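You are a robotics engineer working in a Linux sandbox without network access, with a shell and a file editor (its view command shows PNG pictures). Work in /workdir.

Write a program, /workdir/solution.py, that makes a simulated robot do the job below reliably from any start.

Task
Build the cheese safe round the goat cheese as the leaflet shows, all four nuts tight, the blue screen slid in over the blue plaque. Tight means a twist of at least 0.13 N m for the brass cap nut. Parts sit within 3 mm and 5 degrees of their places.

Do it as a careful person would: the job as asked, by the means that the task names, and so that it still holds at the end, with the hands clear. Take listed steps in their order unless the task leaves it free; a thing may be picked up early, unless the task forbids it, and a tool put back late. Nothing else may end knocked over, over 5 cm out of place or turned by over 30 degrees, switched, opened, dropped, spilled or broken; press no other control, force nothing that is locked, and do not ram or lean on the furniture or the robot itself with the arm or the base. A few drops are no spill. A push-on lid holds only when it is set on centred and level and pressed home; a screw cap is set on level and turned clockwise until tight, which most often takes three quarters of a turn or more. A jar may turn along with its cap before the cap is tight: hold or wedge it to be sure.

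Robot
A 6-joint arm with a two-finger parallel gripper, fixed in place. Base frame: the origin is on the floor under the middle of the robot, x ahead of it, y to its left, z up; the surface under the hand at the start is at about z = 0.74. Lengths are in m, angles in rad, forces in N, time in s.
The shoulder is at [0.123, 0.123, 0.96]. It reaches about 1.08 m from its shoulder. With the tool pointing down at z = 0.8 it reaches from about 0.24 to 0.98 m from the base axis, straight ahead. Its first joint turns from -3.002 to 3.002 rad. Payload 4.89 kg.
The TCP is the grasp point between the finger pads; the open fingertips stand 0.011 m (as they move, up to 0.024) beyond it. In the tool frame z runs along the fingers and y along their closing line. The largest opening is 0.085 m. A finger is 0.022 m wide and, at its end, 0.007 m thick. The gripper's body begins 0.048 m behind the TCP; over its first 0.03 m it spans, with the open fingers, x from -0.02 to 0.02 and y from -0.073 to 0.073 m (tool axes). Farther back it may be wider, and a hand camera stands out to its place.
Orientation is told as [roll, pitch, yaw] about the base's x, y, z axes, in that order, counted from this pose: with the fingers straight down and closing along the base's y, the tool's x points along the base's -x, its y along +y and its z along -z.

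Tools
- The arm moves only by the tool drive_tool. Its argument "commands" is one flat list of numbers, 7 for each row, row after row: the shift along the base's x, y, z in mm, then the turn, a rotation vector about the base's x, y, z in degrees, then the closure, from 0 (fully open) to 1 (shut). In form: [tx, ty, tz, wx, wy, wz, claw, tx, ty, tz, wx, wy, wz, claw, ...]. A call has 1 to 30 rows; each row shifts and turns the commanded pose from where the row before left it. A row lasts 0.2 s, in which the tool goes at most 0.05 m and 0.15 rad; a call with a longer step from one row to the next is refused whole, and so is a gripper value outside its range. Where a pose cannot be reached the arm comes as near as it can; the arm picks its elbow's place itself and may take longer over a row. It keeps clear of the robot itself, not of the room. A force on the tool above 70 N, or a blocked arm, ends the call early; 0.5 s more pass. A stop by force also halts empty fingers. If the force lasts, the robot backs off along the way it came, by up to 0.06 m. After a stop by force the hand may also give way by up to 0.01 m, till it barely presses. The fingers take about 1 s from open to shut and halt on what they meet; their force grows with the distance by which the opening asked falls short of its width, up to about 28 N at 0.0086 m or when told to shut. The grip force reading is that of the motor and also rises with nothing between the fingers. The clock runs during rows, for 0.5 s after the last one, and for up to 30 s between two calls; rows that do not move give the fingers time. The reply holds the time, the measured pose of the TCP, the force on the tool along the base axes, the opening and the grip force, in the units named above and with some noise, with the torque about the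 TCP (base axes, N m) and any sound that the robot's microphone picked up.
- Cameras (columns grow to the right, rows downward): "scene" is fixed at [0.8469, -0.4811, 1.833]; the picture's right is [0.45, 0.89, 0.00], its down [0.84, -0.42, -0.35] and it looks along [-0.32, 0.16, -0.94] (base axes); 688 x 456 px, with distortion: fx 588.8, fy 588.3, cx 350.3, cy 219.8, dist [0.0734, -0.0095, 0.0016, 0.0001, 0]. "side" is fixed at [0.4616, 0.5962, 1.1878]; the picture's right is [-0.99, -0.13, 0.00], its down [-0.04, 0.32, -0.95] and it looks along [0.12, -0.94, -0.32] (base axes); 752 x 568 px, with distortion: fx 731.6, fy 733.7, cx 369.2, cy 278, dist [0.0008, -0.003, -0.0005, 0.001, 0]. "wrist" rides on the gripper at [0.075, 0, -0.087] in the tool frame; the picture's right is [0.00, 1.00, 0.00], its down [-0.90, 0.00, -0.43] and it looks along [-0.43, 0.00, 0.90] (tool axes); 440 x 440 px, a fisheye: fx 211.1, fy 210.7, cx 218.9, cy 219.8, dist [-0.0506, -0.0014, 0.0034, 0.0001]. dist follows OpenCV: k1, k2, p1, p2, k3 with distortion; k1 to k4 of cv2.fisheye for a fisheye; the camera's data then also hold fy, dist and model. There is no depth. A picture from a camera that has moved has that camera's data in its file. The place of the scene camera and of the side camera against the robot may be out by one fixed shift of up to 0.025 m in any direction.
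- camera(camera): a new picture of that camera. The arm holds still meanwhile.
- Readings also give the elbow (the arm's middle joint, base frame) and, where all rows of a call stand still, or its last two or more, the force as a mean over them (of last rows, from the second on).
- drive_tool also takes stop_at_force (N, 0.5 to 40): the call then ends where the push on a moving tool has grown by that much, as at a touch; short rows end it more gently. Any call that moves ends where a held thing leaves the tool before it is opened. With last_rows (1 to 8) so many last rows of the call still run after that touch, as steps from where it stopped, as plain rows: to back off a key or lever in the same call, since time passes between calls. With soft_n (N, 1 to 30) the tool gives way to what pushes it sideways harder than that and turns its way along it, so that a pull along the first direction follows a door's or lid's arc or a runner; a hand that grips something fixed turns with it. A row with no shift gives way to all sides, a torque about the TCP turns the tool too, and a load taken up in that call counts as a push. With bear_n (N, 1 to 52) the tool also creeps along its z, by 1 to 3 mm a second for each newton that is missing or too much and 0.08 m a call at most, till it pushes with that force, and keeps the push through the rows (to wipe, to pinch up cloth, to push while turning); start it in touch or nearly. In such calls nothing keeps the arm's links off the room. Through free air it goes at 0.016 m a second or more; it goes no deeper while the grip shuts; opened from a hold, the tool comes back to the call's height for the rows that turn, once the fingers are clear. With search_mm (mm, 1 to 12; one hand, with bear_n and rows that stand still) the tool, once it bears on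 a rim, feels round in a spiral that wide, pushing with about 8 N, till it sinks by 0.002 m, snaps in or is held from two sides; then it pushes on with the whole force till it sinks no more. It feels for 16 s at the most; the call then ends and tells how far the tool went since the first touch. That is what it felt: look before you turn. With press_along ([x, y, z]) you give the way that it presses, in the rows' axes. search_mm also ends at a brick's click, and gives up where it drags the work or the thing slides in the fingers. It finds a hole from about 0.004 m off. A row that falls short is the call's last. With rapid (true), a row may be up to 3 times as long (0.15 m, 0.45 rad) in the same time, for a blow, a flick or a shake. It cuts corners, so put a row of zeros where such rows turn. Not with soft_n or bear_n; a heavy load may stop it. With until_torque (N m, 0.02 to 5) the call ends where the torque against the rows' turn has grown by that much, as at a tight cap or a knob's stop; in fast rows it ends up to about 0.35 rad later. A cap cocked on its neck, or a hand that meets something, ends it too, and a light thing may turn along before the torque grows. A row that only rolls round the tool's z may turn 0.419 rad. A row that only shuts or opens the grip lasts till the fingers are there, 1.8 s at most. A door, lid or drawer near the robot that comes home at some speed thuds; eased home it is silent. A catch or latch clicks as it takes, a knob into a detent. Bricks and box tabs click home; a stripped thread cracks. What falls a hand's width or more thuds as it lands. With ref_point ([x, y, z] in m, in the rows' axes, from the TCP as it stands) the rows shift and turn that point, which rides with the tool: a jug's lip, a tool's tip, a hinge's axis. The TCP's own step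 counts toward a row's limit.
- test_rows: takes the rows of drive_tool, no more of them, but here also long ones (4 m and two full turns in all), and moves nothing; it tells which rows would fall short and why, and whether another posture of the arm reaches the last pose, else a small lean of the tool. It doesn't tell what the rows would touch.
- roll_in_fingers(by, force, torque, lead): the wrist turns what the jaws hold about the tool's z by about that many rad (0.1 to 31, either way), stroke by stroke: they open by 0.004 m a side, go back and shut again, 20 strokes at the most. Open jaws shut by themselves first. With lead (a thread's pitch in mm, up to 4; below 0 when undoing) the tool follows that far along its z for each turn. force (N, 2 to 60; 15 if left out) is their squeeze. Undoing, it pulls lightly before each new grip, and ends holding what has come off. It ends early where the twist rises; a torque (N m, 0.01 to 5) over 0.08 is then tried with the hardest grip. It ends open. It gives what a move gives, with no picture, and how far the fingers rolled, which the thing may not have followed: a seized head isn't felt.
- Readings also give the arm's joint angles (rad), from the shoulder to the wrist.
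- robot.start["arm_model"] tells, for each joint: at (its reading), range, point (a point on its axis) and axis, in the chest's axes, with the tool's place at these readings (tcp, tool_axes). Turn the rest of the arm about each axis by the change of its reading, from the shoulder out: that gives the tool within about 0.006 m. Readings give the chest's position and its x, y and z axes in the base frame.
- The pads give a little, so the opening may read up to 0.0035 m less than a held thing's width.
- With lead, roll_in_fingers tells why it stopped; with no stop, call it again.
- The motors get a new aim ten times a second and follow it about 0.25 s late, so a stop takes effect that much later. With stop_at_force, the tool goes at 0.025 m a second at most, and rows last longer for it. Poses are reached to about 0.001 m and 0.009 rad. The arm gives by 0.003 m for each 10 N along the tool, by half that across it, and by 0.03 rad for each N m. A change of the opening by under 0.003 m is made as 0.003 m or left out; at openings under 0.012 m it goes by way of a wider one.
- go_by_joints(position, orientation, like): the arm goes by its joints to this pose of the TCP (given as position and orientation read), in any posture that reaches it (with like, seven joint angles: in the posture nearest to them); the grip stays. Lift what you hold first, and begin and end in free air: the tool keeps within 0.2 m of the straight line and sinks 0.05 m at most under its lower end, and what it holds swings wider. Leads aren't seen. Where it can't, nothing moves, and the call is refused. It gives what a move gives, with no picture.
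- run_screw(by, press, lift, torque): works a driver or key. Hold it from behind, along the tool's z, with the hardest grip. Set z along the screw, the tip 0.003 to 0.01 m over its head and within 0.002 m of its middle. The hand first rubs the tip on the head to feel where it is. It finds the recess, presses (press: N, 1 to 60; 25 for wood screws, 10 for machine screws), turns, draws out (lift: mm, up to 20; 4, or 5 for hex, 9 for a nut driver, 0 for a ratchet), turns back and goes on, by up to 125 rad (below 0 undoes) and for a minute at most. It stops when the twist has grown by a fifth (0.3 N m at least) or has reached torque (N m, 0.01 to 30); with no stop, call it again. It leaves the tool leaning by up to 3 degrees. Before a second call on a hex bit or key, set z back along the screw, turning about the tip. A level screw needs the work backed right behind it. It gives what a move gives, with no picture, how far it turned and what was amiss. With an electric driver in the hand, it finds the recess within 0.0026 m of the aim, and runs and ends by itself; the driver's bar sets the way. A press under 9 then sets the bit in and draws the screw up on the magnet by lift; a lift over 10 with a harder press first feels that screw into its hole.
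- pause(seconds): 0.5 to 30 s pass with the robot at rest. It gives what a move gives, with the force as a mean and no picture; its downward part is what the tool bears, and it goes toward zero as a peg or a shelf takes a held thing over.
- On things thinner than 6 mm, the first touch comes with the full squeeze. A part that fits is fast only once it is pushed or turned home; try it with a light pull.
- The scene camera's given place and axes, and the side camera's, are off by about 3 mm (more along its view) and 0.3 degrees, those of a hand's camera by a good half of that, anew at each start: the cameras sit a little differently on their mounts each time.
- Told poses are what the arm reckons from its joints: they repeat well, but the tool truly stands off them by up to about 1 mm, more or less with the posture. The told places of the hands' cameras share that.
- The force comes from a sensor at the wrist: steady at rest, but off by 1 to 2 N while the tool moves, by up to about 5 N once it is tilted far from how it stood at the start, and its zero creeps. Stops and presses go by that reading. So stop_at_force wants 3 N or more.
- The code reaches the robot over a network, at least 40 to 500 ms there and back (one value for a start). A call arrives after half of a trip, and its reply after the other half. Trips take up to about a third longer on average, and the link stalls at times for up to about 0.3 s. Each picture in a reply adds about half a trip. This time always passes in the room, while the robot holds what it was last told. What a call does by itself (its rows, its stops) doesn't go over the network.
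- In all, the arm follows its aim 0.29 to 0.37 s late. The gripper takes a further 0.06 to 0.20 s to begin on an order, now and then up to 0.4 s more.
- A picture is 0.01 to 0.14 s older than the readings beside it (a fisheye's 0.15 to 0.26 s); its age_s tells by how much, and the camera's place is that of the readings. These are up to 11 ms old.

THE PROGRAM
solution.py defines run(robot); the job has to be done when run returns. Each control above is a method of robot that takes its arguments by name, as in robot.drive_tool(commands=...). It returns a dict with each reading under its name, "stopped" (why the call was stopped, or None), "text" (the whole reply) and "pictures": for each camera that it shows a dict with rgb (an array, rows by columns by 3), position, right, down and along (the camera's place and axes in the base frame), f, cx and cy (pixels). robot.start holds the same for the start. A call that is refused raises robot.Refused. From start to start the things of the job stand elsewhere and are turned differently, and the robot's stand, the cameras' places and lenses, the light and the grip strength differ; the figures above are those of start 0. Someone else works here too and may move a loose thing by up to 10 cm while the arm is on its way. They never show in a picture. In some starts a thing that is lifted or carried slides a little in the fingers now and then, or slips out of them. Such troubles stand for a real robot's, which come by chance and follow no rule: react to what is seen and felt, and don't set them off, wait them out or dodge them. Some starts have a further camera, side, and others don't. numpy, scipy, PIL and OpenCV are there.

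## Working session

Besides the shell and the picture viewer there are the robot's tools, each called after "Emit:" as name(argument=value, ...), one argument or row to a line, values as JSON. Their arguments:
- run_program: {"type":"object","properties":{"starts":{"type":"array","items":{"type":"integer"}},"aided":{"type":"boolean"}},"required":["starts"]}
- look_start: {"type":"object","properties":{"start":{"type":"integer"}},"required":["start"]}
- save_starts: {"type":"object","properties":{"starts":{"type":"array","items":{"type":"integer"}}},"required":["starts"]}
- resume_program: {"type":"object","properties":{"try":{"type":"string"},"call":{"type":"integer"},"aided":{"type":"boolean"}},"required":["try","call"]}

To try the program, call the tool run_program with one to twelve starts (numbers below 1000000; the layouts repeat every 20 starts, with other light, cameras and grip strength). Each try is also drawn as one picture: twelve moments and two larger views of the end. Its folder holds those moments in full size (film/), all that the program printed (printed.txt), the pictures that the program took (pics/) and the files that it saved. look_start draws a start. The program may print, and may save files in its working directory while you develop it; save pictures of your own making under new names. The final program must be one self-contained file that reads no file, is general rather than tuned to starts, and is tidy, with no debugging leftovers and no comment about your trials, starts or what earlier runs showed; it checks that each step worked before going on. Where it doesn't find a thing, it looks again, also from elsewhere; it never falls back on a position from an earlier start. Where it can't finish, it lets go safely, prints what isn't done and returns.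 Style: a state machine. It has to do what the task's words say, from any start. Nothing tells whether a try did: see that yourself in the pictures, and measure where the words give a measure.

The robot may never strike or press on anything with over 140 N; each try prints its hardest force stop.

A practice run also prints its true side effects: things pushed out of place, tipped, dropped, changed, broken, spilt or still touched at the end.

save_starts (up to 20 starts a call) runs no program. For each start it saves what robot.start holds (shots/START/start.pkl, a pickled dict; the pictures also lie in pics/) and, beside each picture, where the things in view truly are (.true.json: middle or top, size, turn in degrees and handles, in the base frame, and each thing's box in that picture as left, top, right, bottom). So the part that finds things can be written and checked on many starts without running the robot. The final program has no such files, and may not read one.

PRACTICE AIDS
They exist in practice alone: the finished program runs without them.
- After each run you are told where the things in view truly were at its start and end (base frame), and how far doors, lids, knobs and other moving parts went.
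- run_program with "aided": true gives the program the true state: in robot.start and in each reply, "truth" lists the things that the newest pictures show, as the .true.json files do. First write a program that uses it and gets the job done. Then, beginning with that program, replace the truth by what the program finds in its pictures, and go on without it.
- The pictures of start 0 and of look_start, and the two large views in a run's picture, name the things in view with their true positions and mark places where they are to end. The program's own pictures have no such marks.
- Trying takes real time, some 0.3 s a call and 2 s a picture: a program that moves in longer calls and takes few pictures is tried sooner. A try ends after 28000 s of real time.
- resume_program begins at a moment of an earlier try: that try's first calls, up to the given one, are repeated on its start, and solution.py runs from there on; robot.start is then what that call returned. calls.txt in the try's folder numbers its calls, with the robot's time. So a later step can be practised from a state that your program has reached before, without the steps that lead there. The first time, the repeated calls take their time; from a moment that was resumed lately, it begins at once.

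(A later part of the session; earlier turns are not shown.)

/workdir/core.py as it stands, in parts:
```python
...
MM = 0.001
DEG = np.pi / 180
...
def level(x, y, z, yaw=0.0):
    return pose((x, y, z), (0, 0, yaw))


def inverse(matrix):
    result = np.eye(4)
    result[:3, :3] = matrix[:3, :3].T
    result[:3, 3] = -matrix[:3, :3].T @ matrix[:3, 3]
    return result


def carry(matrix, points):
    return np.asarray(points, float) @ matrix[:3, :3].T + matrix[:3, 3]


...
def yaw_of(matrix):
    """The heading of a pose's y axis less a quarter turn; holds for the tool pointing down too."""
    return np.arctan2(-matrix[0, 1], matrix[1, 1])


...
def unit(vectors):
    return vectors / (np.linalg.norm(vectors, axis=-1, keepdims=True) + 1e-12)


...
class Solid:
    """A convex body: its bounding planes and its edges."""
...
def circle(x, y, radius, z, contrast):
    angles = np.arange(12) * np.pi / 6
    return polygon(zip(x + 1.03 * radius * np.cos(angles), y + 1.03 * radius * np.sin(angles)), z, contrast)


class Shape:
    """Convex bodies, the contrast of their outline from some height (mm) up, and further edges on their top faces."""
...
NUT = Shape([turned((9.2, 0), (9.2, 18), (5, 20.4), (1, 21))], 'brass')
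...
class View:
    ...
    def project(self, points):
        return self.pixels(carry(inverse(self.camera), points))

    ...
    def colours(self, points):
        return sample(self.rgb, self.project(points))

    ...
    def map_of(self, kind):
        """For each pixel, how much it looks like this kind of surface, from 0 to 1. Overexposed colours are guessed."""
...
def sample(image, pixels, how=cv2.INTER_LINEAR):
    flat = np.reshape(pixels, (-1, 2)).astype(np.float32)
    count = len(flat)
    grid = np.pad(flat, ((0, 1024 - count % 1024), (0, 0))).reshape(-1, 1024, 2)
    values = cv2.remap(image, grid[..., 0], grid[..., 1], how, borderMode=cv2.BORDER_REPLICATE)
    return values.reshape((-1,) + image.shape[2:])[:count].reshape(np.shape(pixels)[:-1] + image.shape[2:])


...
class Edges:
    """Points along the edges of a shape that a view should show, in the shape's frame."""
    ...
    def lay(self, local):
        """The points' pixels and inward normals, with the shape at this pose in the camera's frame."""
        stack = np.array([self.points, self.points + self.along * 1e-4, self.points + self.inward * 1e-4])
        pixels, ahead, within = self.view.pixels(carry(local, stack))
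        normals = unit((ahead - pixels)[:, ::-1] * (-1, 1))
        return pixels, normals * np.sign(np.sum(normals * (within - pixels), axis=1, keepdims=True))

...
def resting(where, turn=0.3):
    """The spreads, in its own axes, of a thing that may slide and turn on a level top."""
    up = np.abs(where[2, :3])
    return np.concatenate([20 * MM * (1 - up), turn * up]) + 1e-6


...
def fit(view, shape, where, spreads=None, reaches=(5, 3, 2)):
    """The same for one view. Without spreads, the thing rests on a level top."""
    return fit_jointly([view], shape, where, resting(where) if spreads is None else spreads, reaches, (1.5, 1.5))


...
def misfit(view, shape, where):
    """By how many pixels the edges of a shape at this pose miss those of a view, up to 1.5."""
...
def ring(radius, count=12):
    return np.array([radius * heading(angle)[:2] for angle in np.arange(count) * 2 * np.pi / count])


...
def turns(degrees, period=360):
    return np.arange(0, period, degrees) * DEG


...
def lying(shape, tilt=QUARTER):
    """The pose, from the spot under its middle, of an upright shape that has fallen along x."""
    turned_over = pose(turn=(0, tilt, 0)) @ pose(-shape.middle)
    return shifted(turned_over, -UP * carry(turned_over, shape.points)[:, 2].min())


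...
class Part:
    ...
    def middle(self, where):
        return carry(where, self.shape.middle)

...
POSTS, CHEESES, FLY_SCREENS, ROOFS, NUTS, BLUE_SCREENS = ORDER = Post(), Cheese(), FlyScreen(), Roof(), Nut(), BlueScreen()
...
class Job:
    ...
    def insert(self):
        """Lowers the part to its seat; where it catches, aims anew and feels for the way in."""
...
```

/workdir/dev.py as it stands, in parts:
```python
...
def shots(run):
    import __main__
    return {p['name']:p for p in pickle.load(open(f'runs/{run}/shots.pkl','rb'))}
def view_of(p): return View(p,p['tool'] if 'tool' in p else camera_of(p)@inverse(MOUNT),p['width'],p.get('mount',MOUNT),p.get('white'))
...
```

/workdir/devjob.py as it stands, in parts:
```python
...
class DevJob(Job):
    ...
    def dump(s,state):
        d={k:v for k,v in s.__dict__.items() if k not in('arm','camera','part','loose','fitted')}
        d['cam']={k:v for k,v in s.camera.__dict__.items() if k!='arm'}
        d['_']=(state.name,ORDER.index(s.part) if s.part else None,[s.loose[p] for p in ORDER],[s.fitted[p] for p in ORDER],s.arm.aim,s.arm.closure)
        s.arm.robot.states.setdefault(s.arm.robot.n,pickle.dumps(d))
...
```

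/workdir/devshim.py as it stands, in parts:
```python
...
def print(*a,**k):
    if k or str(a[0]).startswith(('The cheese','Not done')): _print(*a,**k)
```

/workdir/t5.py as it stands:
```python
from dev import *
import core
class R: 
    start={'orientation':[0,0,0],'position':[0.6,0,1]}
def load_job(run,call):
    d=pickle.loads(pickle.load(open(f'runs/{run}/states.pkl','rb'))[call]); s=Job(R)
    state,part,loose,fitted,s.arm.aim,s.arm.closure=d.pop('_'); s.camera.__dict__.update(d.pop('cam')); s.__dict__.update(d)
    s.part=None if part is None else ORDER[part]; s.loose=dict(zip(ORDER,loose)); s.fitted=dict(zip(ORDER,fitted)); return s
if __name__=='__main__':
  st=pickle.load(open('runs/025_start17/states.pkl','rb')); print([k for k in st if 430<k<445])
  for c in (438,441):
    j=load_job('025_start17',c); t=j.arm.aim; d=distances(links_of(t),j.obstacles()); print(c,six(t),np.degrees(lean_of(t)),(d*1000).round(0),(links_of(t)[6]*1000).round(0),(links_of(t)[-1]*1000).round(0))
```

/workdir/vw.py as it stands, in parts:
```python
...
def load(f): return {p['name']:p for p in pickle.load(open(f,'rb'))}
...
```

```bash
cd /workdir && cat > t40.py <<'EOF'
from t5 import *
import glob,os,collections,pickle
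# gather nut cases: (view, where, truth) with per-posture stats
rows=[]
for r in sorted(glob.glob('runs/0[2-4]*')):
    if not os.path.exists(r+'/shots.pkl') : continue
    try: S=shots(r[5:])
    except Exception as e: continue
    k=0
    for p in S.values():
        if p['tag'] not in('LOCATE:nut','APPROACH:nut'): continue
        if 'truth' not in p['read'] or not p['read']['truth']: continue
        try: w=p['where'] if p['tag'][0]=='A' else p['loose'][4][0]
        except Exception: continue
        if w is None: continue
        xs=[x for x in p['read']['truth'] if 'nut' in x['name'] and np.linalg.norm(x['centre']-NUTS.middle(w))<0.008]
        if not xs: continue
        x=xs[0]; k+=1
        if (x['tilt']<5 and k%4): continue
        rows.append((r[5:],p['call'] if 'call' in p else None,p['tag'],x['tilt'],p,w,x['centre']))
print(len(rows),collections.Counter((a[2],a[3]//10*10) for a in rows))
# dedupe repeated
seen=set(); out=[]
for a in rows:
    key=(a[0],a[2],a[3],tuple(np.round(np.array(a[6])*500)))
    n=sum(1 for s in seen if s[:4]==key)
    if n>=2: continue
    seen.add(key+(n,)); out.append(a)
print(len(out),collections.Counter((a[2],a[3]//10*10) for a in out))
pickle.dump(out,open('nuts.pkl','wb'))
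EOF
time python3 t40.py
```

```text
337 Counter({('APPROACH:nut', 0): 110, ('LOCATE:nut', 90): 84, ('APPROACH:nut', 140): 70, ('APPROACH:nut', 90): 52, ('LOCATE:nut', 0): 14, ('LOCATE:nut', 140): 7})
171 Counter({('APPROACH:nut', 0): 77, ('APPROACH:nut', 90): 44, ('LOCATE:nut', 90): 30, ('LOCATE:nut', 0): 14, ('APPROACH:nut', 140): 4, ('LOCATE:nut', 140): 2})
real	0m5.375s
user	0m2.216s
sys	0m2.596s
```

```bash
cd /workdir && cat > t41.py <<'EOF'
from t5 import *
import collections,pickle,sys
from multiprocessing import Pool
rows=pickle.load(open('nuts.pkl','rb'))
def one(a):
    run,_,tag,tilt,p,where,c=a
    view=view_of(p)
    spot = level(*NUTS.middle(where)[:2], carry(where, NUT.points)[:, 2].min(), yaw_of(where))
    res={}
    def stats(option,share):
        shown=unit(carry(inverse(option), view.eye))[2]
        light = view.colours(carry(option, np.insert(np.vstack([ring(0.7, 4), ring(6, 8)]), 2, 0, axis=1) * MM)).mean(axis=1)
        return dict(mis=misfit(view,NUT,option),shown=shown,core=light[:4].mean(),rim=light[4:],share=share,where=option,err=np.linalg.norm(c-NUTS.middle(option))*1000)
    res[0]=[stats(*fit(view, NUT, spot, resting(spot, 0), (4, 3, 2)))]
    for t in (90,149,172):
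        posture=lying(NUT,t*DEG)
        shape = Shape([Solid(carry(posture, NUT.points))], 'brass')
        res[t]=[stats(w@posture,s) for w,s in [fit(view, shape, spot @ level(0, 0, 0, yaw), reaches=(4, 3, 2)) for yaw in turns(30)]]
    return res,np.linalg.norm(view.eye-c)
with Pool(2) as P: out=P.map(one,rows)
pickle.dump(out,open('nuts_fit.pkl','wb'))
EOF
time python3 t41.py; cat > t42.py <<'EOF'
from t5 import *
import collections,pickle,sys
rows=pickle.load(open('nuts.pkl','rb')); out=pickle.load(open('nuts_fit.pkl','rb'))
for k,(a,(res,d)) in enumerate(zip(rows,out)):
    if a[2][0]!='L' and a[3]<100: continue
    s='%3d %-14s %s t%3d d%3d '%(k,a[0],a[2][:3],a[3],d*1000)
    for t in res:
        b=min(res[t],key=lambda r:r['mis']); h=min(res[t],key=lambda r:r['core']/r['rim'].min()+9*(r['shown']>-0.45))
        s+='| %d: m%.2f h%.2f(m%.2f)'%(t,b['mis'],h['core']/h['rim'].min() if h['shown']<-0.45 else 9,h['mis'])
    print(s)
EOF
python3 t42.py
```

```text
  0 020_start10    LOC t  0 d334 | 0: m0.77 h9.00(m0.77)| 90: m0.84 h9.00(m0.95)| 149: m0.94 h1.27(m1.01)| 172: m0.42 h0.72(m0.95)
  1 020_start10    LOC t 90 d307 | 0: m0.82 h9.00(m0.82)| 90: m0.58 h9.00(m0.80)| 149: m0.69 h1.01(m1.04)| 172: m0.41 h1.21(m0.93)
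  2 020_start10    LOC t 90 d306 | 0: m0.84 h9.00(m0.84)| 90: m0.48 h9.00(m0.92)| 149: m0.57 h0.98(m1.05)| 172: m0.55 h1.30(m1.04)
  3 020_start11    LOC t 90 d306 | 0: m0.93 h9.00(m0.93)| 90: m0.47 h9.00(m0.51)| 149: m0.76 h0.98(m1.09)| 172: m0.52 h1.21(m0.89)
  4 020_start11    LOC t 90 d306 | 0: m0.88 h9.00(m0.88)| 90: m0.41 h9.00(m0.41)| 149: m0.76 h0.87(m1.11)| 172: m0.54 h1.47(m0.94)
  5 020_start4     LOC t  0 d305 | 0: m0.83 h9.00(m0.83)| 90: m0.91 h9.00(m0.97)| 149: m0.92 h0.81(m0.97)| 172: m0.38 h1.09(m1.01)
  6 020_start4     LOC t 90 d306 | 0: m0.92 h9.00(m0.92)| 90: m0.47 h9.00(m0.62)| 149: m0.69 h1.02(m1.16)| 172: m0.60 h1.11(m0.98)
  7 020_start4     LOC t 90 d307 | 0: m0.87 h9.00(m0.87)| 90: m0.41 h9.00(m0.41)| 149: m0.66 h1.07(m1.15)| 172: m0.50 h1.11(m1.00)
  8 020_start5     LOC t 90 d306 | 0: m0.88 h9.00(m0.88)| 90: m0.55 h9.00(m1.07)| 149: m0.74 h0.98(m1.05)| 172: m0.37 h1.35(m0.80)
  9 020_start5     LOC t 90 d306 | 0: m0.82 h9.00(m0.82)| 90: m0.67 h9.00(m0.85)| 149: m0.82 h0.94(m1.05)| 172: m0.30 h1.63(m0.42)
 10 020_start6     LOC t  0 d305 | 0: m0.49 h9.00(m0.49)| 90: m0.86 h9.00(m0.92)| 149: m0.91 h1.08(m0.96)| 172: m0.16 h0.85(m0.98)
 11 020_start7     LOC t 90 d306 | 0: m0.84 h9.00(m0.84)| 90: m0.23 h9.00(m0.98)| 149: m0.74 h0.85(m1.18)| 172: m0.53 h0.91(m0.92)
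 12 020_start7     LOC t 90 d306 | 0: m0.91 h9.00(m0.91)| 90: m0.42 h9.00(m1.04)| 149: m0.85 h0.90(m1.19)| 172: m0.47 h1.31(m0.58)
 13 020_start8     LOC t  0 d304 | 0: m0.41 h9.00(m0.41)| 90: m0.89 h9.00(m0.92)| 149: m0.91 h0.88(m0.95)| 172: m0.13 h1.92(m0.16)
 14 020_start9     LOC t  0 d305 | 0: m0.82 h9.00(m0.82)| 90: m0.98 h9.00(m0.98)| 149: m1.00 h0.76(m1.00)| 172: m0.41 h1.87(m0.90)
 15 020_start9     LOC t 90 d307 | 0: m0.80 h9.00(m0.80)| 90: m0.57 h9.00(m0.57)| 149: m0.58 h1.03(m1.03)| 172: m0.44 h1.30(m0.53)
 16 020_start9     LOC t 90 d307 | 0: m0.79 h9.00(m0.79)| 90: m0.44 h9.00(m0.54)| 149: m0.43 h0.92(m1.01)| 172: m0.35 h1.33(m0.92)
 25 025_start17    LOC t 90 d307 | 0: m0.73 h9.00(m0.73)| 90: m0.58 h9.00(m0.72)| 149: m0.84 h0.88(m1.03)| 172: m0.47 h1.26(m0.88)
 27 025_start17    LOC t  0 d305 | 0: m0.84 h9.00(m0.84)| 90: m0.89 h9.00(m1.02)| 149: m0.96 h1.01(m1.06)| 172: m0.56 h1.16(m1.07)
 28 025_start17    LOC t 90 d307 | 0: m0.85 h9.00(m0.85)| 90: m0.40 h9.00(m1.06)| 149: m0.53 h1.06(m1.08)| 172: m0.37 h1.22(m0.96)
 29 025_start17    LOC t 90 d307 | 0: m0.65 h9.00(m0.65)| 90: m0.63 h9.00(m0.89)| 149: m0.56 h0.94(m0.91)| 172: m0.36 h1.53(m1.07)
 30 025_start17    LOC t 90 d307 | 0: m0.38 h9.00(m0.38)| 90: m0.70 h9.00(m0.72)| 149: m0.79 h1.06(m0.96)| 172: m0.52 h1.39(m0.75)
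 31 025_start17    LOC t 90 d307 | 0: m0.76 h9.00(m0.76)| 90: m0.28 h9.00(m0.28)| 149: m0.43 h1.13(m1.03)| 172: m0.37 h1.28(m0.92)
 32 025_start17    LOC t 90 d307 | 0: m0.54 h9.00(m0.54)| 90: m0.64 h9.00(m1.00)| 149: m0.62 h0.92(m1.04)| 172: m0.39 h1.55(m0.74)
 33 025_start17    LOC t 90 d307 | 0: m0.46 h9.00(m0.46)| 90: m0.73 h9.00(m0.99)| 149: m0.78 h0.98(m0.89)| 172: m0.50 h1.13(m0.59)
 36 026_start17    LOC t 90 d307 | 0: m0.67 h9.00(m0.67)| 90: m0.77 h9.00(m0.82)| 149: m0.92 h0.98(m0.99)| 172: m0.55 h1.42(m0.91)
 39 026_start17    LOC t  0 d306 | 0: m0.79 h9.00(m0.79)| 90: m0.92 h9.00(m0.94)| 149: m0.91 h1.02(m0.99)| 172: m0.39 h0.84(m1.00)
 42 026_start17    LOC t  0 d304 | 0: m0.64 h9.00(m0.64)| 90: m0.82 h9.00(m0.88)| 149: m0.91 h1.02(m0.94)| 172: m0.19 h0.97(m0.98)
 43 026_start17    LOC t  0 d305 | 0: m0.78 h9.00(m0.78)| 90: m0.84 h9.00(m0.84)| 149: m0.89 h1.02(m0.97)| 172: m0.33 h1.13(m0.96)
 48 027_start100   LOC t 90 d307 | 0: m0.49 h9.00(m0.49)| 90: m0.74 h9.00(m0.83)| 149: m0.95 h1.00(m0.96)| 172: m0.55 h1.33(m0.73)
 60 027_start105   LOC t 90 d307 | 0: m0.43 h9.00(m0.43)| 90: m0.81 h9.00(m0.94)| 149: m0.91 h1.09(m0.99)| 172: m0.57 h1.37(m0.79)
 63 027_start105   LOC t  0 d305 | 0: m0.74 h9.00(m0.74)| 90: m0.89 h9.00(m0.98)| 149: m0.97 h0.94(m1.00)| 172: m0.39 h1.01(m1.01)
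 70 027_start18    LOC t 90 d306 | 0: m0.55 h9.00(m0.55)| 90: m0.52 h9.00(m1.05)| 149: m0.76 h0.87(m1.04)| 172: m0.43 h1.44(m0.72)
 76 027_start19    LOC t  0 d304 | 0: m0.70 h9.00(m0.70)| 90: m0.93 h9.00(m1.00)| 149: m0.95 h1.02(m0.97)| 172: m0.27 h1.31(m0.86)
 79 027_start19    LOC t 90 d306 | 0: m0.84 h9.00(m0.84)| 90: m0.51 h9.00(m0.78)| 149: m0.83 h0.99(m1.00)| 172: m0.45 h1.19(m0.92)
102 032_start1047  LOC t 90 d307 | 0: m0.91 h9.00(m0.91)| 90: m0.38 h9.00(m0.53)| 149: m0.64 h0.97(m1.06)| 172: m0.36 h1.41(m1.03)
105 032_start1047  LOC t 90 d307 | 0: m0.86 h9.00(m0.86)| 90: m0.41 h9.00(m0.96)| 149: m0.66 h1.07(m0.82)| 172: m0.45 h1.16(m0.88)
107 032_start1047  LOC t 90 d307 | 0: m0.88 h9.00(m0.88)| 90: m0.34 h9.00(m0.77)| 149: m0.68 h0.77(m0.99)| 172: m0.40 h1.47(m0.50)
110 032_start1047  LOC t 90 d307 | 0: m0.64 h9.00(m0.64)| 90: m0.76 h9.00(m1.06)| 149: m0.79 h0.98(m0.97)| 172: m0.48 h1.33(m0.71)
121 032_start109   LOC t 90 d306 | 0: m0.57 h9.00(m0.57)| 90: m0.67 h9.00(m0.84)| 149: m0.76 h0.98(m1.17)| 172: m0.41 h1.53(m0.49)
133 032_start19    LOC t 90 d306 | 0: m0.55 h9.00(m0.55)| 90: m0.61 h9.00(m0.93)| 149: m0.79 h1.05(m0.96)| 172: m0.37 h1.24(m0.73)
136 032_start19    LOC t  0 d304 | 0: m0.78 h9.00(m0.78)| 90: m0.90 h9.00(m0.91)| 149: m0.94 h0.94(m1.00)| 172: m0.24 h1.19(m1.00)
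150 044_start303   LOC t  0 d305 | 0: m0.87 h9.00(m0.87)| 90: m0.91 h9.00(m0.97)| 149: m0.96 h0.75(m1.02)| 172: m0.34 h1.70(m0.43)
151 044_start303   LOC t  0 d305 | 0: m0.78 h9.00(m0.78)| 90: m0.95 h9.00(m0.97)| 149: m0.96 h0.88(m1.32)| 172: m0.25 h1.83(m0.25)
152 044_start304   APP t148 d147 | 0: m1.25 h9.00(m1.25)| 90: m0.89 h0.90(m1.19)| 149: m0.65 h0.24(m0.71)| 172: m1.04 h1.75(m1.09)
153 044_start304   APP t148 d167 | 0: m0.91 h9.00(m0.91)| 90: m0.92 h9.00(m0.92)| 149: m0.34 h0.26(m0.99)| 172: m0.88 h0.32(m0.94)
154 044_start304   LOC t148 d304 | 0: m0.79 h9.00(m0.79)| 90: m0.65 h9.00(m1.10)| 149: m0.38 h0.34(m0.38)| 172: m0.71 h0.84(m0.84)
155 044_start304   APP t148 d159 | 0: m0.94 h9.00(m0.94)| 90: m1.06 h9.00(m1.08)| 149: m0.25 h0.12(m0.27)| 172: m0.92 h0.13(m0.97)
156 044_start304   APP t148 d157 | 0: m1.15 h9.00(m1.15)| 90: m0.88 h9.00(m1.09)| 149: m0.32 h0.10(m0.48)| 172: m1.04 h0.44(m1.07)
157 044_start304   LOC t148 d304 | 0: m0.78 h9.00(m0.78)| 90: m0.61 h9.00(m0.99)| 149: m0.29 h0.23(m0.29)| 172: m0.73 h0.50(m0.73)
real	0m41.949s
user	1m19.608s
sys	0m0.341s
```

```bash
cd /workdir && cat > t42.py <<'EOF'
from t5 import *
import collections,pickle,sys
rows=pickle.load(open('nuts.pkl','rb')); out=pickle.load(open('nuts_fit.pkl','rb'))
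for up,pen,bon,th in ((0.15,0.8,-0.3,0.55),(0.1,0.8,-0.3,0.55),(0.05,0.8,-0.3,0.55),(0.0,0.8,-0.3,0.55)):
    C=collections.Counter()
    for k,(a,(res,d)) in enumerate(zip(rows,out)):
        opts=[(t,r) for t in res for r in res[t]]
        t,r=min(opts,key=lambda o:o[1]['mis']-up*(o[0]==0)+(o[1]['shown']<-0.45)*(bon if o[1]['core']<th*o[1]['rim'].min() else pen))
        C[a[2][:3],a[3]//10*10,t,r['err']<2,r['share']>0.55]+=1
    print(up,pen,bon,th)
    for k in sorted(C): print('   ',k,C[k])
for k,(a,(res,d)) in enumerate(zip(rows,out)):
    if a[2][0]=='A' and a[3]>80:
        opts=[(t,r) for t in res for r in res[t]]
        t,r=min(opts,key=lambda o:o[1]['mis']-.15*(o[0]==0)+(o[1]['shown']<-0.45)*(bon if o[1]['core']<th*o[1]['rim'].min() else pen))
        if abs(t-a[3])>10: print(k,a[0],a[4]['name'],a[3],t,d,{t:round(min(r['mis'] for r in res[t]),2) for t in res})
EOF
python3 t42.py
```

```text
0.15 0.8 -0.3 0.55
    ('APP', 0, 0, np.False_, np.True_) 15
    ('APP', 0, 0, np.True_, np.False_) 1
    ('APP', 0, 0, np.True_, np.True_) 61
    ('APP', 90, 0, np.True_, np.True_) 4
    ('APP', 90, 90, np.False_, np.True_) 3
    ('APP', 90, 90, np.True_, np.True_) 37
    ('APP', 140, 149, np.False_, np.True_) 1
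    ('APP', 140, 149, np.True_, np.True_) 3
    ('LOC', 0, 0, np.False_, np.True_) 5
    ('LOC', 0, 0, np.True_, np.True_) 9
    ('LOC', 90, 0, np.False_, np.True_) 1
    ('LOC', 90, 0, np.True_, np.True_) 10
    ('LOC', 90, 90, np.False_, np.True_) 1
    ('LOC', 90, 90, np.True_, np.True_) 18
    ('LOC', 140, 149, np.True_, np.True_) 2
0.1 0.8 -0.3 0.55
    ('APP', 0, 0, np.False_, np.True_) 15
    ('APP', 0, 0, np.True_, np.False_) 1
    ('APP', 0, 0, np.True_, np.True_) 61
    ('APP', 90, 0, np.True_, np.True_) 3
    ('APP', 90, 90, np.False_, np.True_) 3
    ('APP', 90, 90, np.True_, np.True_) 38
    ('APP', 140, 149, np.False_, np.True_) 1
    ('APP', 140, 149, np.True_, np.True_) 3
    ('LOC', 0, 0, np.False_, np.True_) 5
    ('LOC', 0, 0, np.True_, np.True_) 9
    ('LOC', 90, 0, np.False_, np.True_) 1
    ('LOC', 90, 0, np.True_, np.True_) 10
    ('LOC', 90, 90, np.False_, np.True_) 1
    ('LOC', 90, 90, np.True_, np.True_) 18
    ('LOC', 140, 149, np.True_, np.True_) 2
0.05 0.8 -0.3 0.55
    ('APP', 0, 0, np.False_, np.True_) 14
    ('APP', 0, 0, np.True_, np.False_) 1
    ('APP', 0, 0, np.True_, np.True_) 61
    ('APP', 0, 90, np.False_, np.True_) 1
    ('APP', 90, 0, np.True_, np.True_) 2
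    ('APP', 90, 90, np.False_, np.True_) 3
    ('APP', 90, 90, np.True_, np.True_) 39
    ('APP', 140, 149, np.False_, np.True_) 1
    ('APP', 140, 149, np.True_, np.True_) 3
    ('LOC', 0, 0, np.False_, np.True_) 5
    ('LOC', 0, 0, np.True_, np.True_) 9
    ('LOC', 90, 0, np.False_, np.True_) 1
    ('LOC', 90, 0, np.True_, np.True_) 10
    ('LOC', 90, 90, np.False_, np.True_) 1
    ('LOC', 90, 90, np.True_, np.True_) 18
    ('LOC', 140, 149, np.True_, np.True_) 2
0.0 0.8 -0.3 0.55
    ('APP', 0, 0, np.False_, np.True_) 14
    ('APP', 0, 0, np.True_, np.False_) 1
    ('APP', 0, 0, np.True_, np.True_) 61
    ('APP', 0, 90, np.False_, np.True_) 1
    ('APP', 90, 90, np.False_, np.True_) 3
    ('APP', 90, 90, np.True_, np.True_) 41
    ('APP', 140, 149, np.False_, np.True_) 1
    ('APP', 140, 149, np.True_, np.True_) 3
    ('LOC', 0, 0, np.False_, np.True_) 5
    ('LOC', 0, 0, np.True_, np.True_) 9
    ('LOC', 90, 0, np.False_, np.True_) 1
    ('LOC', 90, 0, np.True_, np.True_) 8
    ('LOC', 90, 90, np.False_, np.True_) 1
    ('LOC', 90, 90, np.True_, np.True_) 20
    ('LOC', 140, 149, np.True_, np.True_) 2
74 027_start19 451 90 0 0.16844374133311238 {0: np.float64(0.79), 90: np.float64(0.78), 149: np.float64(0.87), 172: np.float64(0.85)}
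77 027_start19 486 90 0 0.1682049219550473 {0: np.float64(0.8), 90: np.float64(0.79), 149: np.float64(0.81), 172: np.float64(0.85)}
135 032_start19 363 90 0 0.16865583127218486 {0: np.float64(0.9), 90: np.float64(0.81), 149: np.float64(0.85), 172: np.float64(0.91)}
148 044_start303 304 90 0 0.16868032725326684 {0: np.float64(0.89), 90: np.float64(0.79), 149: np.float64(0.84), 172: np.float64(0.92)}
```

```bash
cd /workdir && cat > t43.py <<'EOF'
from t5 import *
import collections,pickle,sys
rows=pickle.load(open('nuts.pkl','rb')); out=pickle.load(open('nuts_fit.pkl','rb'))
ims=[]
A=[k for k,a in enumerate(rows) if a[2][0]=='A' and a[3]==90]; U=[k for k,a in enumerate(rows) if a[2][0]=='A' and a[3]==0]
for k in [74,77,135,148]+A[:40:10]+U[:40:10]:
    a=rows[k]; res,d=out[k]; v=view_of(a[4])
    c=v.project(np.array(a[6])); raw=np.clip(v.rgb*190,0,255).astype(np.uint8)
    x,y=np.round(c).astype(int); t=cv2.resize(raw[y-22:y+22,x-22:x+22],None,fx=7,fy=7,interpolation=cv2.INTER_CUBIC)
    for tt,col in ((0,(0,255,0)),(90,(255,0,0))):
        r=min(res[tt],key=lambda r:r['mis']); e=Edges(v,NUT,r['where']); px,_=e.lay(inverse(v.camera)@r['where'])
        for p in px: cv2.circle(t,tuple(np.round((p-(x-22,y-22)+0.5)*7).astype(int).tolist()),1,col,-1)
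    cv2.putText(t,f'{k} t{a[3]}',(3,14),0,0.5,(0,0,0),1); ims.append(t)
cv2.imwrite('v/a.png',np.vstack([np.hstack(ims[i:i+4]) for i in (0,4,8)])[...,::-1])
EOF
python3 t43.py
```

```text
(no output)
```

View /workdir/v/a.png

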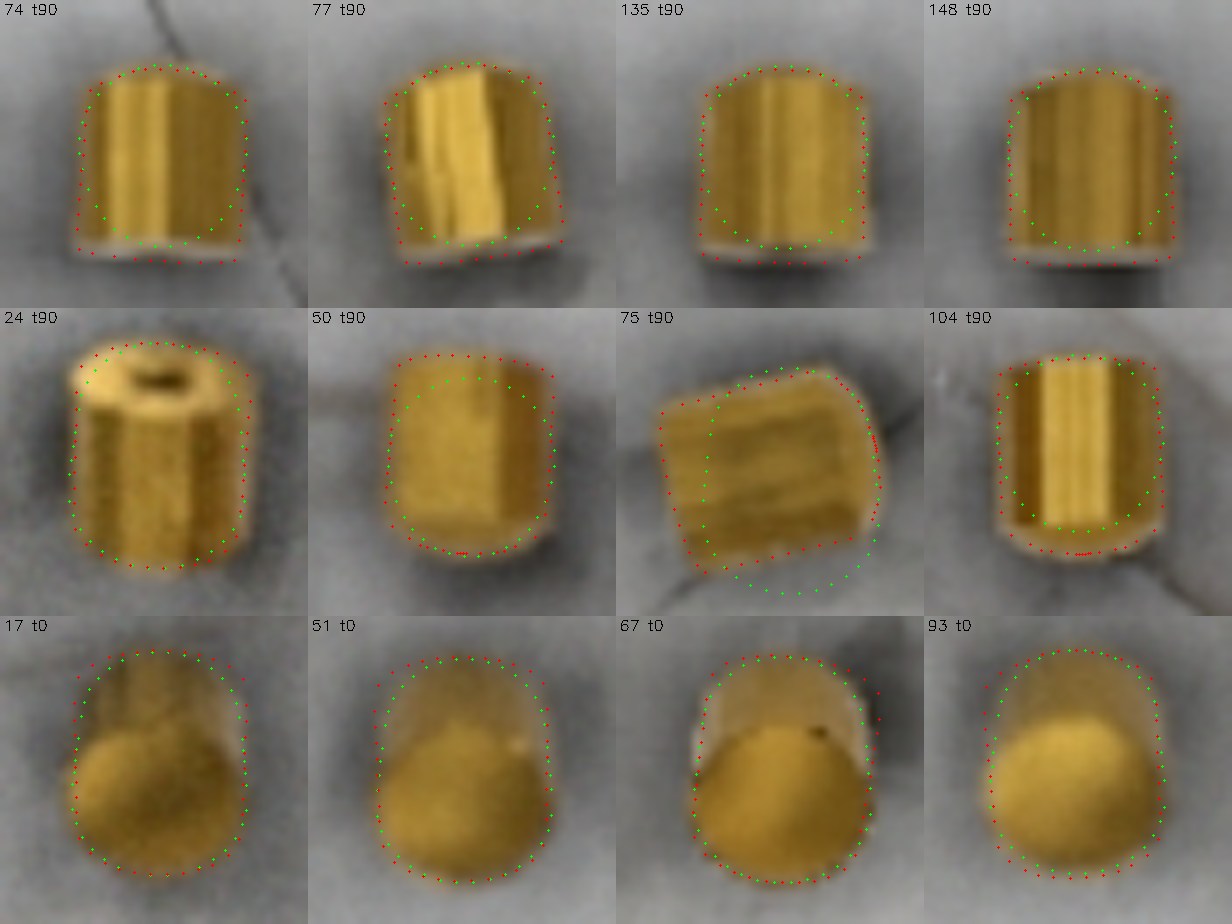

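```bash
cd /workdir && cat > t44.py <<'EOF'
from t5 import *
import collections,pickle,sys
rows=pickle.load(open('nuts.pkl','rb')); out=pickle.load(open('nuts_fit.pkl','rb'))
def cover(view,where):
    px=view.project(carry(where,NUT.points)); c=px.mean(0); x,y=np.round(c).astype(int)
    return px
def area_misfit(view,where,c):
    # share of brass inside minus outside
    px=view.project(carry(where,NUT.points))
    mask=np.zeros(view.size[::-1],np.uint8); cv2.fillConvexPoly(mask,cv2.convexHull(np.round(px*16).astype(np.int32)),255,cv2.LINE_AA,4)
    b=view.map_of('brass'); m=mask/255
    return (m*(2*b-1)).sum()/m.sum(), (m*(2*b-0.7)).sum()
D=collections.defaultdict(list)
for k,(a,(res,d)) in enumerate(zip(rows,out)):
    if a[3]>100: continue
    u=res[0][0]; l=min(res[90],key=lambda r:r['mis']); v=view_of(a[4])
    au,al=area_misfit(v,u['where'],a[6]),area_misfit(v,l['where'],a[6])
    D[a[2][:3],a[3]//10*10].append((u['mis']-l['mis'],al[1]/au[1]-1,k))
for key in D:
    x=np.array(D[key]); print(key,np.sort(x[:,0]).round(2)); print('   ',np.sort(x[:,1]).round(2)); print('   ',np.sort(x[:,0]+x[:,1]*2).round(2))
x=np.array(D['APP',0]); print(x[np.argsort(-x[:,0])[:4]], [ (rows[int(k)][0],rows[int(k)][4]['name'],rows[int(k)][6]) for k in x[np.argsort(-x[:,0])[:4],2]])
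EOF
python3 t44.py
```

```text
('LOC', 0) [-0.48 -0.37 -0.23 -0.18 -0.16 -0.16 -0.15 -0.13 -0.12 -0.09 -0.08 -0.06 -0.05 -0.03]
    [-0.81 -0.62 -0.55 -0.53 -0.5  -0.49 -0.49 -0.46 -0.45 -0.43 -0.42 -0.4  -0.38 -0.36]
    [-1.74 -1.39 -1.32 -1.23 -1.18 -1.17 -1.09 -1.08 -1.03 -1.03 -1.03 -0.95 -0.91 -0.87]
('LOC', 90) [-0.38 -0.33 -0.27 -0.25 -0.12 -0.1  -0.1  -0.1  -0.05  0.02  0.03  0.16  0.16  0.24  0.25  0.33  0.33  0.36  0.36  0.45  0.45  0.45  0.46  0.46  0.48  0.48  0.49  0.53  0.55  0.61]
    [-0.38 -0.3  -0.3  -0.29 -0.27 -0.27 -0.25 -0.25 -0.24 -0.23 -0.23 -0.23 -0.22 -0.22 -0.22 -0.21 -0.21 -0.2  -0.2  -0.19 -0.19 -0.18 -0.18 -0.17 -0.17 -0.16 -0.16 -0.16 -0.11 -0.1 ]
    [-1.01 -0.87 -0.85 -0.75 -0.69 -0.64 -0.63 -0.58 -0.55 -0.5  -0.42 -0.36 -0.26 -0.2  -0.17 -0.08 -0.07 -0.06  0.02  0.03  0.08  0.08  0.1   0.13  0.14  0.16  0.17  0.17  0.24  0.33]
('APP', 0) [-0.6  -0.6  -0.56 -0.55 -0.55 -0.54 -0.54 -0.53 -0.53 -0.52 -0.52 -0.51 -0.5  -0.49 -0.49 -0.49 -0.48 -0.48 -0.48 -0.46 -0.45 -0.44 -0.44 -0.44 -0.44 -0.44 -0.43 -0.42 -0.42 -0.42 -0.42 -0.42 -0.42
 -0.41 -0.41 -0.41 -0.41 -0.4  -0.39 -0.39 -0.37 -0.37 -0.37 -0.37 -0.37 -0.37 -0.37 -0.36 -0.36 -0.35 -0.35 -0.35 -0.34 -0.34 -0.33 -0.32 -0.32 -0.31 -0.31 -0.31 -0.3  -0.3  -0.3  -0.29 -0.28 -0.27
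 -0.26 -0.25 -0.25 -0.25 -0.23 -0.21 -0.18 -0.17 -0.11 -0.03  0.08]
    [-0.49 -0.4  -0.13 -0.13 -0.12 -0.12 -0.12 -0.11 -0.11 -0.11 -0.11 -0.11 -0.11 -0.11 -0.11 -0.11 -0.11 -0.1  -0.1  -0.1  -0.1  -0.1  -0.1  -0.1  -0.1  -0.1  -0.1  -0.1  -0.1  -0.1  -0.1  -0.1  -0.1
 -0.1  -0.1  -0.09 -0.09 -0.09 -0.09 -0.09 -0.09 -0.09 -0.09 -0.09 -0.09 -0.09 -0.09 -0.09 -0.09 -0.09 -0.09 -0.09 -0.09 -0.08 -0.08 -0.08 -0.08 -0.08 -0.08 -0.08 -0.08 -0.08 -0.08 -0.07 -0.07 -0.07
 -0.06 -0.04 -0.04 -0.04 -0.03 -0.03 -0.03 -0.03 -0.03 -0.    0.  ]
    [-1.1  -0.85 -0.83 -0.82 -0.78 -0.76 -0.75 -0.75 -0.75 -0.74 -0.73 -0.72 -0.71 -0.71 -0.69 -0.69 -0.68 -0.68 -0.67 -0.67 -0.65 -0.65 -0.65 -0.64 -0.64 -0.63 -0.63 -0.63 -0.63 -0.62 -0.61 -0.61 -0.6
 -0.6  -0.59 -0.59 -0.59 -0.59 -0.59 -0.58 -0.58 -0.57 -0.57 -0.56 -0.56 -0.56 -0.55 -0.54 -0.53 -0.52 -0.51 -0.51 -0.51 -0.5  -0.49 -0.49 -0.49 -0.47 -0.47 -0.46 -0.46 -0.45 -0.45 -0.44 -0.43 -0.39
 -0.39 -0.38 -0.38 -0.38 -0.36 -0.36 -0.36 -0.33 -0.29 -0.29 -0.07]
('APP', 90) [0.01 0.02 0.09 0.1  0.39 0.49 0.49 0.51 0.51 0.52 0.52 0.55 0.55 0.56 0.57 0.61 0.62 0.67 0.68 0.69 0.7  0.72 0.74 0.74 0.75 0.78 0.78 0.79 0.79 0.79 0.8  0.81 0.82 0.83 0.86 0.88 0.89 0.91 0.96
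 0.97 1.   1.02 1.05 1.08]
    [-0.13 -0.12 -0.12 -0.12 -0.11 -0.08 -0.07 -0.07 -0.07 -0.07 -0.07 -0.06 -0.06 -0.06 -0.06 -0.06 -0.06 -0.05 -0.05 -0.05 -0.04 -0.04 -0.04 -0.04 -0.03 -0.02 -0.02 -0.02 -0.02 -0.01 -0.01 -0.   -0.
 -0.    0.    0.01  0.03  0.04  0.09  0.15  0.15  0.19  0.2   0.29]
    [-0.24 -0.23 -0.14 -0.14  0.32  0.36  0.36  0.37  0.37  0.39  0.4   0.42  0.43  0.44  0.44  0.48  0.55  0.57  0.59  0.59  0.69  0.69  0.7   0.7   0.71  0.71  0.72  0.75  0.76  0.76  0.77  0.77  0.79
  0.8   0.81  0.84  0.84  0.89  1.23  1.31  1.37  1.39  1.39  1.55]
[[  0.08  -0.08  22.  ]
 [ -0.03  -0.4  162.  ]
 [ -0.11  -0.49 161.  ]
 [ -0.17  -0.06  20.  ]] [('023_start17', '688', [0.452, -0.429, 0.898]), ('044_start307', '596', [0.571, -0.667, 0.751]), ('044_start307', '582', [0.571, -0.667, 0.751]), ('023_start17', '590', [0.427, -0.428, 0.898])]
```

```bash
cd /workdir && cat > t44.py <<'EOF'
from t5 import *
import collections,pickle,sys
rows=pickle.load(open('nuts.pkl','rb')); out=pickle.load(open('nuts_fit.pkl','rb'))
def spill(view,where,d):
    e=Edges(view,NUT,where,spacing=1.0); px,n=e.lay(inverse(view.camera)@where)
    return sample(view.map_of('brass'),px-d*n).mean() if len(px) else 1
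for dd in (1.0,1.5):
  D=collections.defaultdict(list)
  for k,(a,(res,d)) in enumerate(zip(rows,out)):
    if a[3]>100: continue
    u=res[0][0]; l=min(res[90],key=lambda r:r['mis']); v=view_of(a[4])
    D[a[2][:3],a[3]//10*10].append((u['mis']-l['mis'],spill(v,u['where'],dd)-spill(v,l['where'],dd),k))
  for key in D:
    x=np.array(D[key]); f=(lambda z:np.sort(z)[-8:].round(2)) if key[1]==0 else (lambda z:np.sort(z)[:12].round(2))
    print(dd,key,f(x[:,0]),f(x[:,1]),f(x[:,0]+x[:,1]*3),sep='\n    ')
EOF
python3 t44.py
```

```text
1.0
    ('LOC', 0)
    [-0.15 -0.13 -0.12 -0.09 -0.08 -0.06 -0.05 -0.03]
    [0. 0. 0. 0. 0. 0. 0. 0.]
    [-0.15 -0.13 -0.12 -0.09 -0.08 -0.06 -0.05 -0.03]
1.0
    ('LOC', 90)
    [-0.38 -0.33 -0.27 -0.25 -0.12 -0.1  -0.1  -0.1  -0.05  0.02  0.03  0.16]
    [-0.   -0.    0.    0.    0.    0.01  0.01  0.01  0.02  0.02  0.02  0.02]
    [-0.38 -0.33 -0.28 -0.25 -0.1  -0.08 -0.07 -0.01 -0.01  0.04  0.13  0.18]
1.0
    ('APP', 0)
    [-0.25 -0.23 -0.21 -0.18 -0.17 -0.11 -0.03  0.08]
    [0.   0.   0.   0.   0.   0.   0.   0.02]
    [-0.25 -0.25 -0.24 -0.18 -0.13 -0.1  -0.05  0.02]
1.0
    ('APP', 90)
    [0.01 0.02 0.09 0.1  0.39 0.49 0.49 0.51 0.51 0.52 0.52 0.55]
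    [0.01 0.01 0.01 0.02 0.02 0.02 0.03 0.03 0.03 0.03 0.03 0.03]
    [0.31 0.35 0.4  0.46 0.47 0.51 0.53 0.54 0.57 0.6  0.61 0.62]
1.5
    ('LOC', 0)
    [-0.15 -0.13 -0.12 -0.09 -0.08 -0.06 -0.05 -0.03]
    [0. 0. 0. 0. 0. 0. 0. 0.]
    [-0.15 -0.13 -0.12 -0.09 -0.08 -0.06 -0.05 -0.03]
1.5
    ('LOC', 90)
    [-0.38 -0.33 -0.27 -0.25 -0.12 -0.1  -0.1  -0.1  -0.05  0.02  0.03  0.16]
    [0. 0. 0. 0. 0. 0. 0. 0. 0. 0. 0. 0.]
    [-0.38 -0.33 -0.27 -0.25 -0.11 -0.1  -0.1  -0.07 -0.04  0.02  0.04  0.16]
1.5
    ('APP', 0)
    [-0.25 -0.23 -0.21 -0.18 -0.17 -0.11 -0.03  0.08]
    [0. 0. 0. 0. 0. 0. 0. 0.]
    [-0.25 -0.23 -0.23 -0.18 -0.16 -0.11 -0.04  0.07]
1.5
    ('APP', 90)
    [0.01 0.02 0.09 0.1  0.39 0.49 0.49 0.51 0.51 0.52 0.52 0.55]
    [0.   0.   0.   0.   0.   0.01 0.01 0.01 0.01 0.01 0.01 0.02]
    [0.21 0.23 0.31 0.31 0.42 0.49 0.49 0.52 0.55 0.55 0.56 0.56]
```

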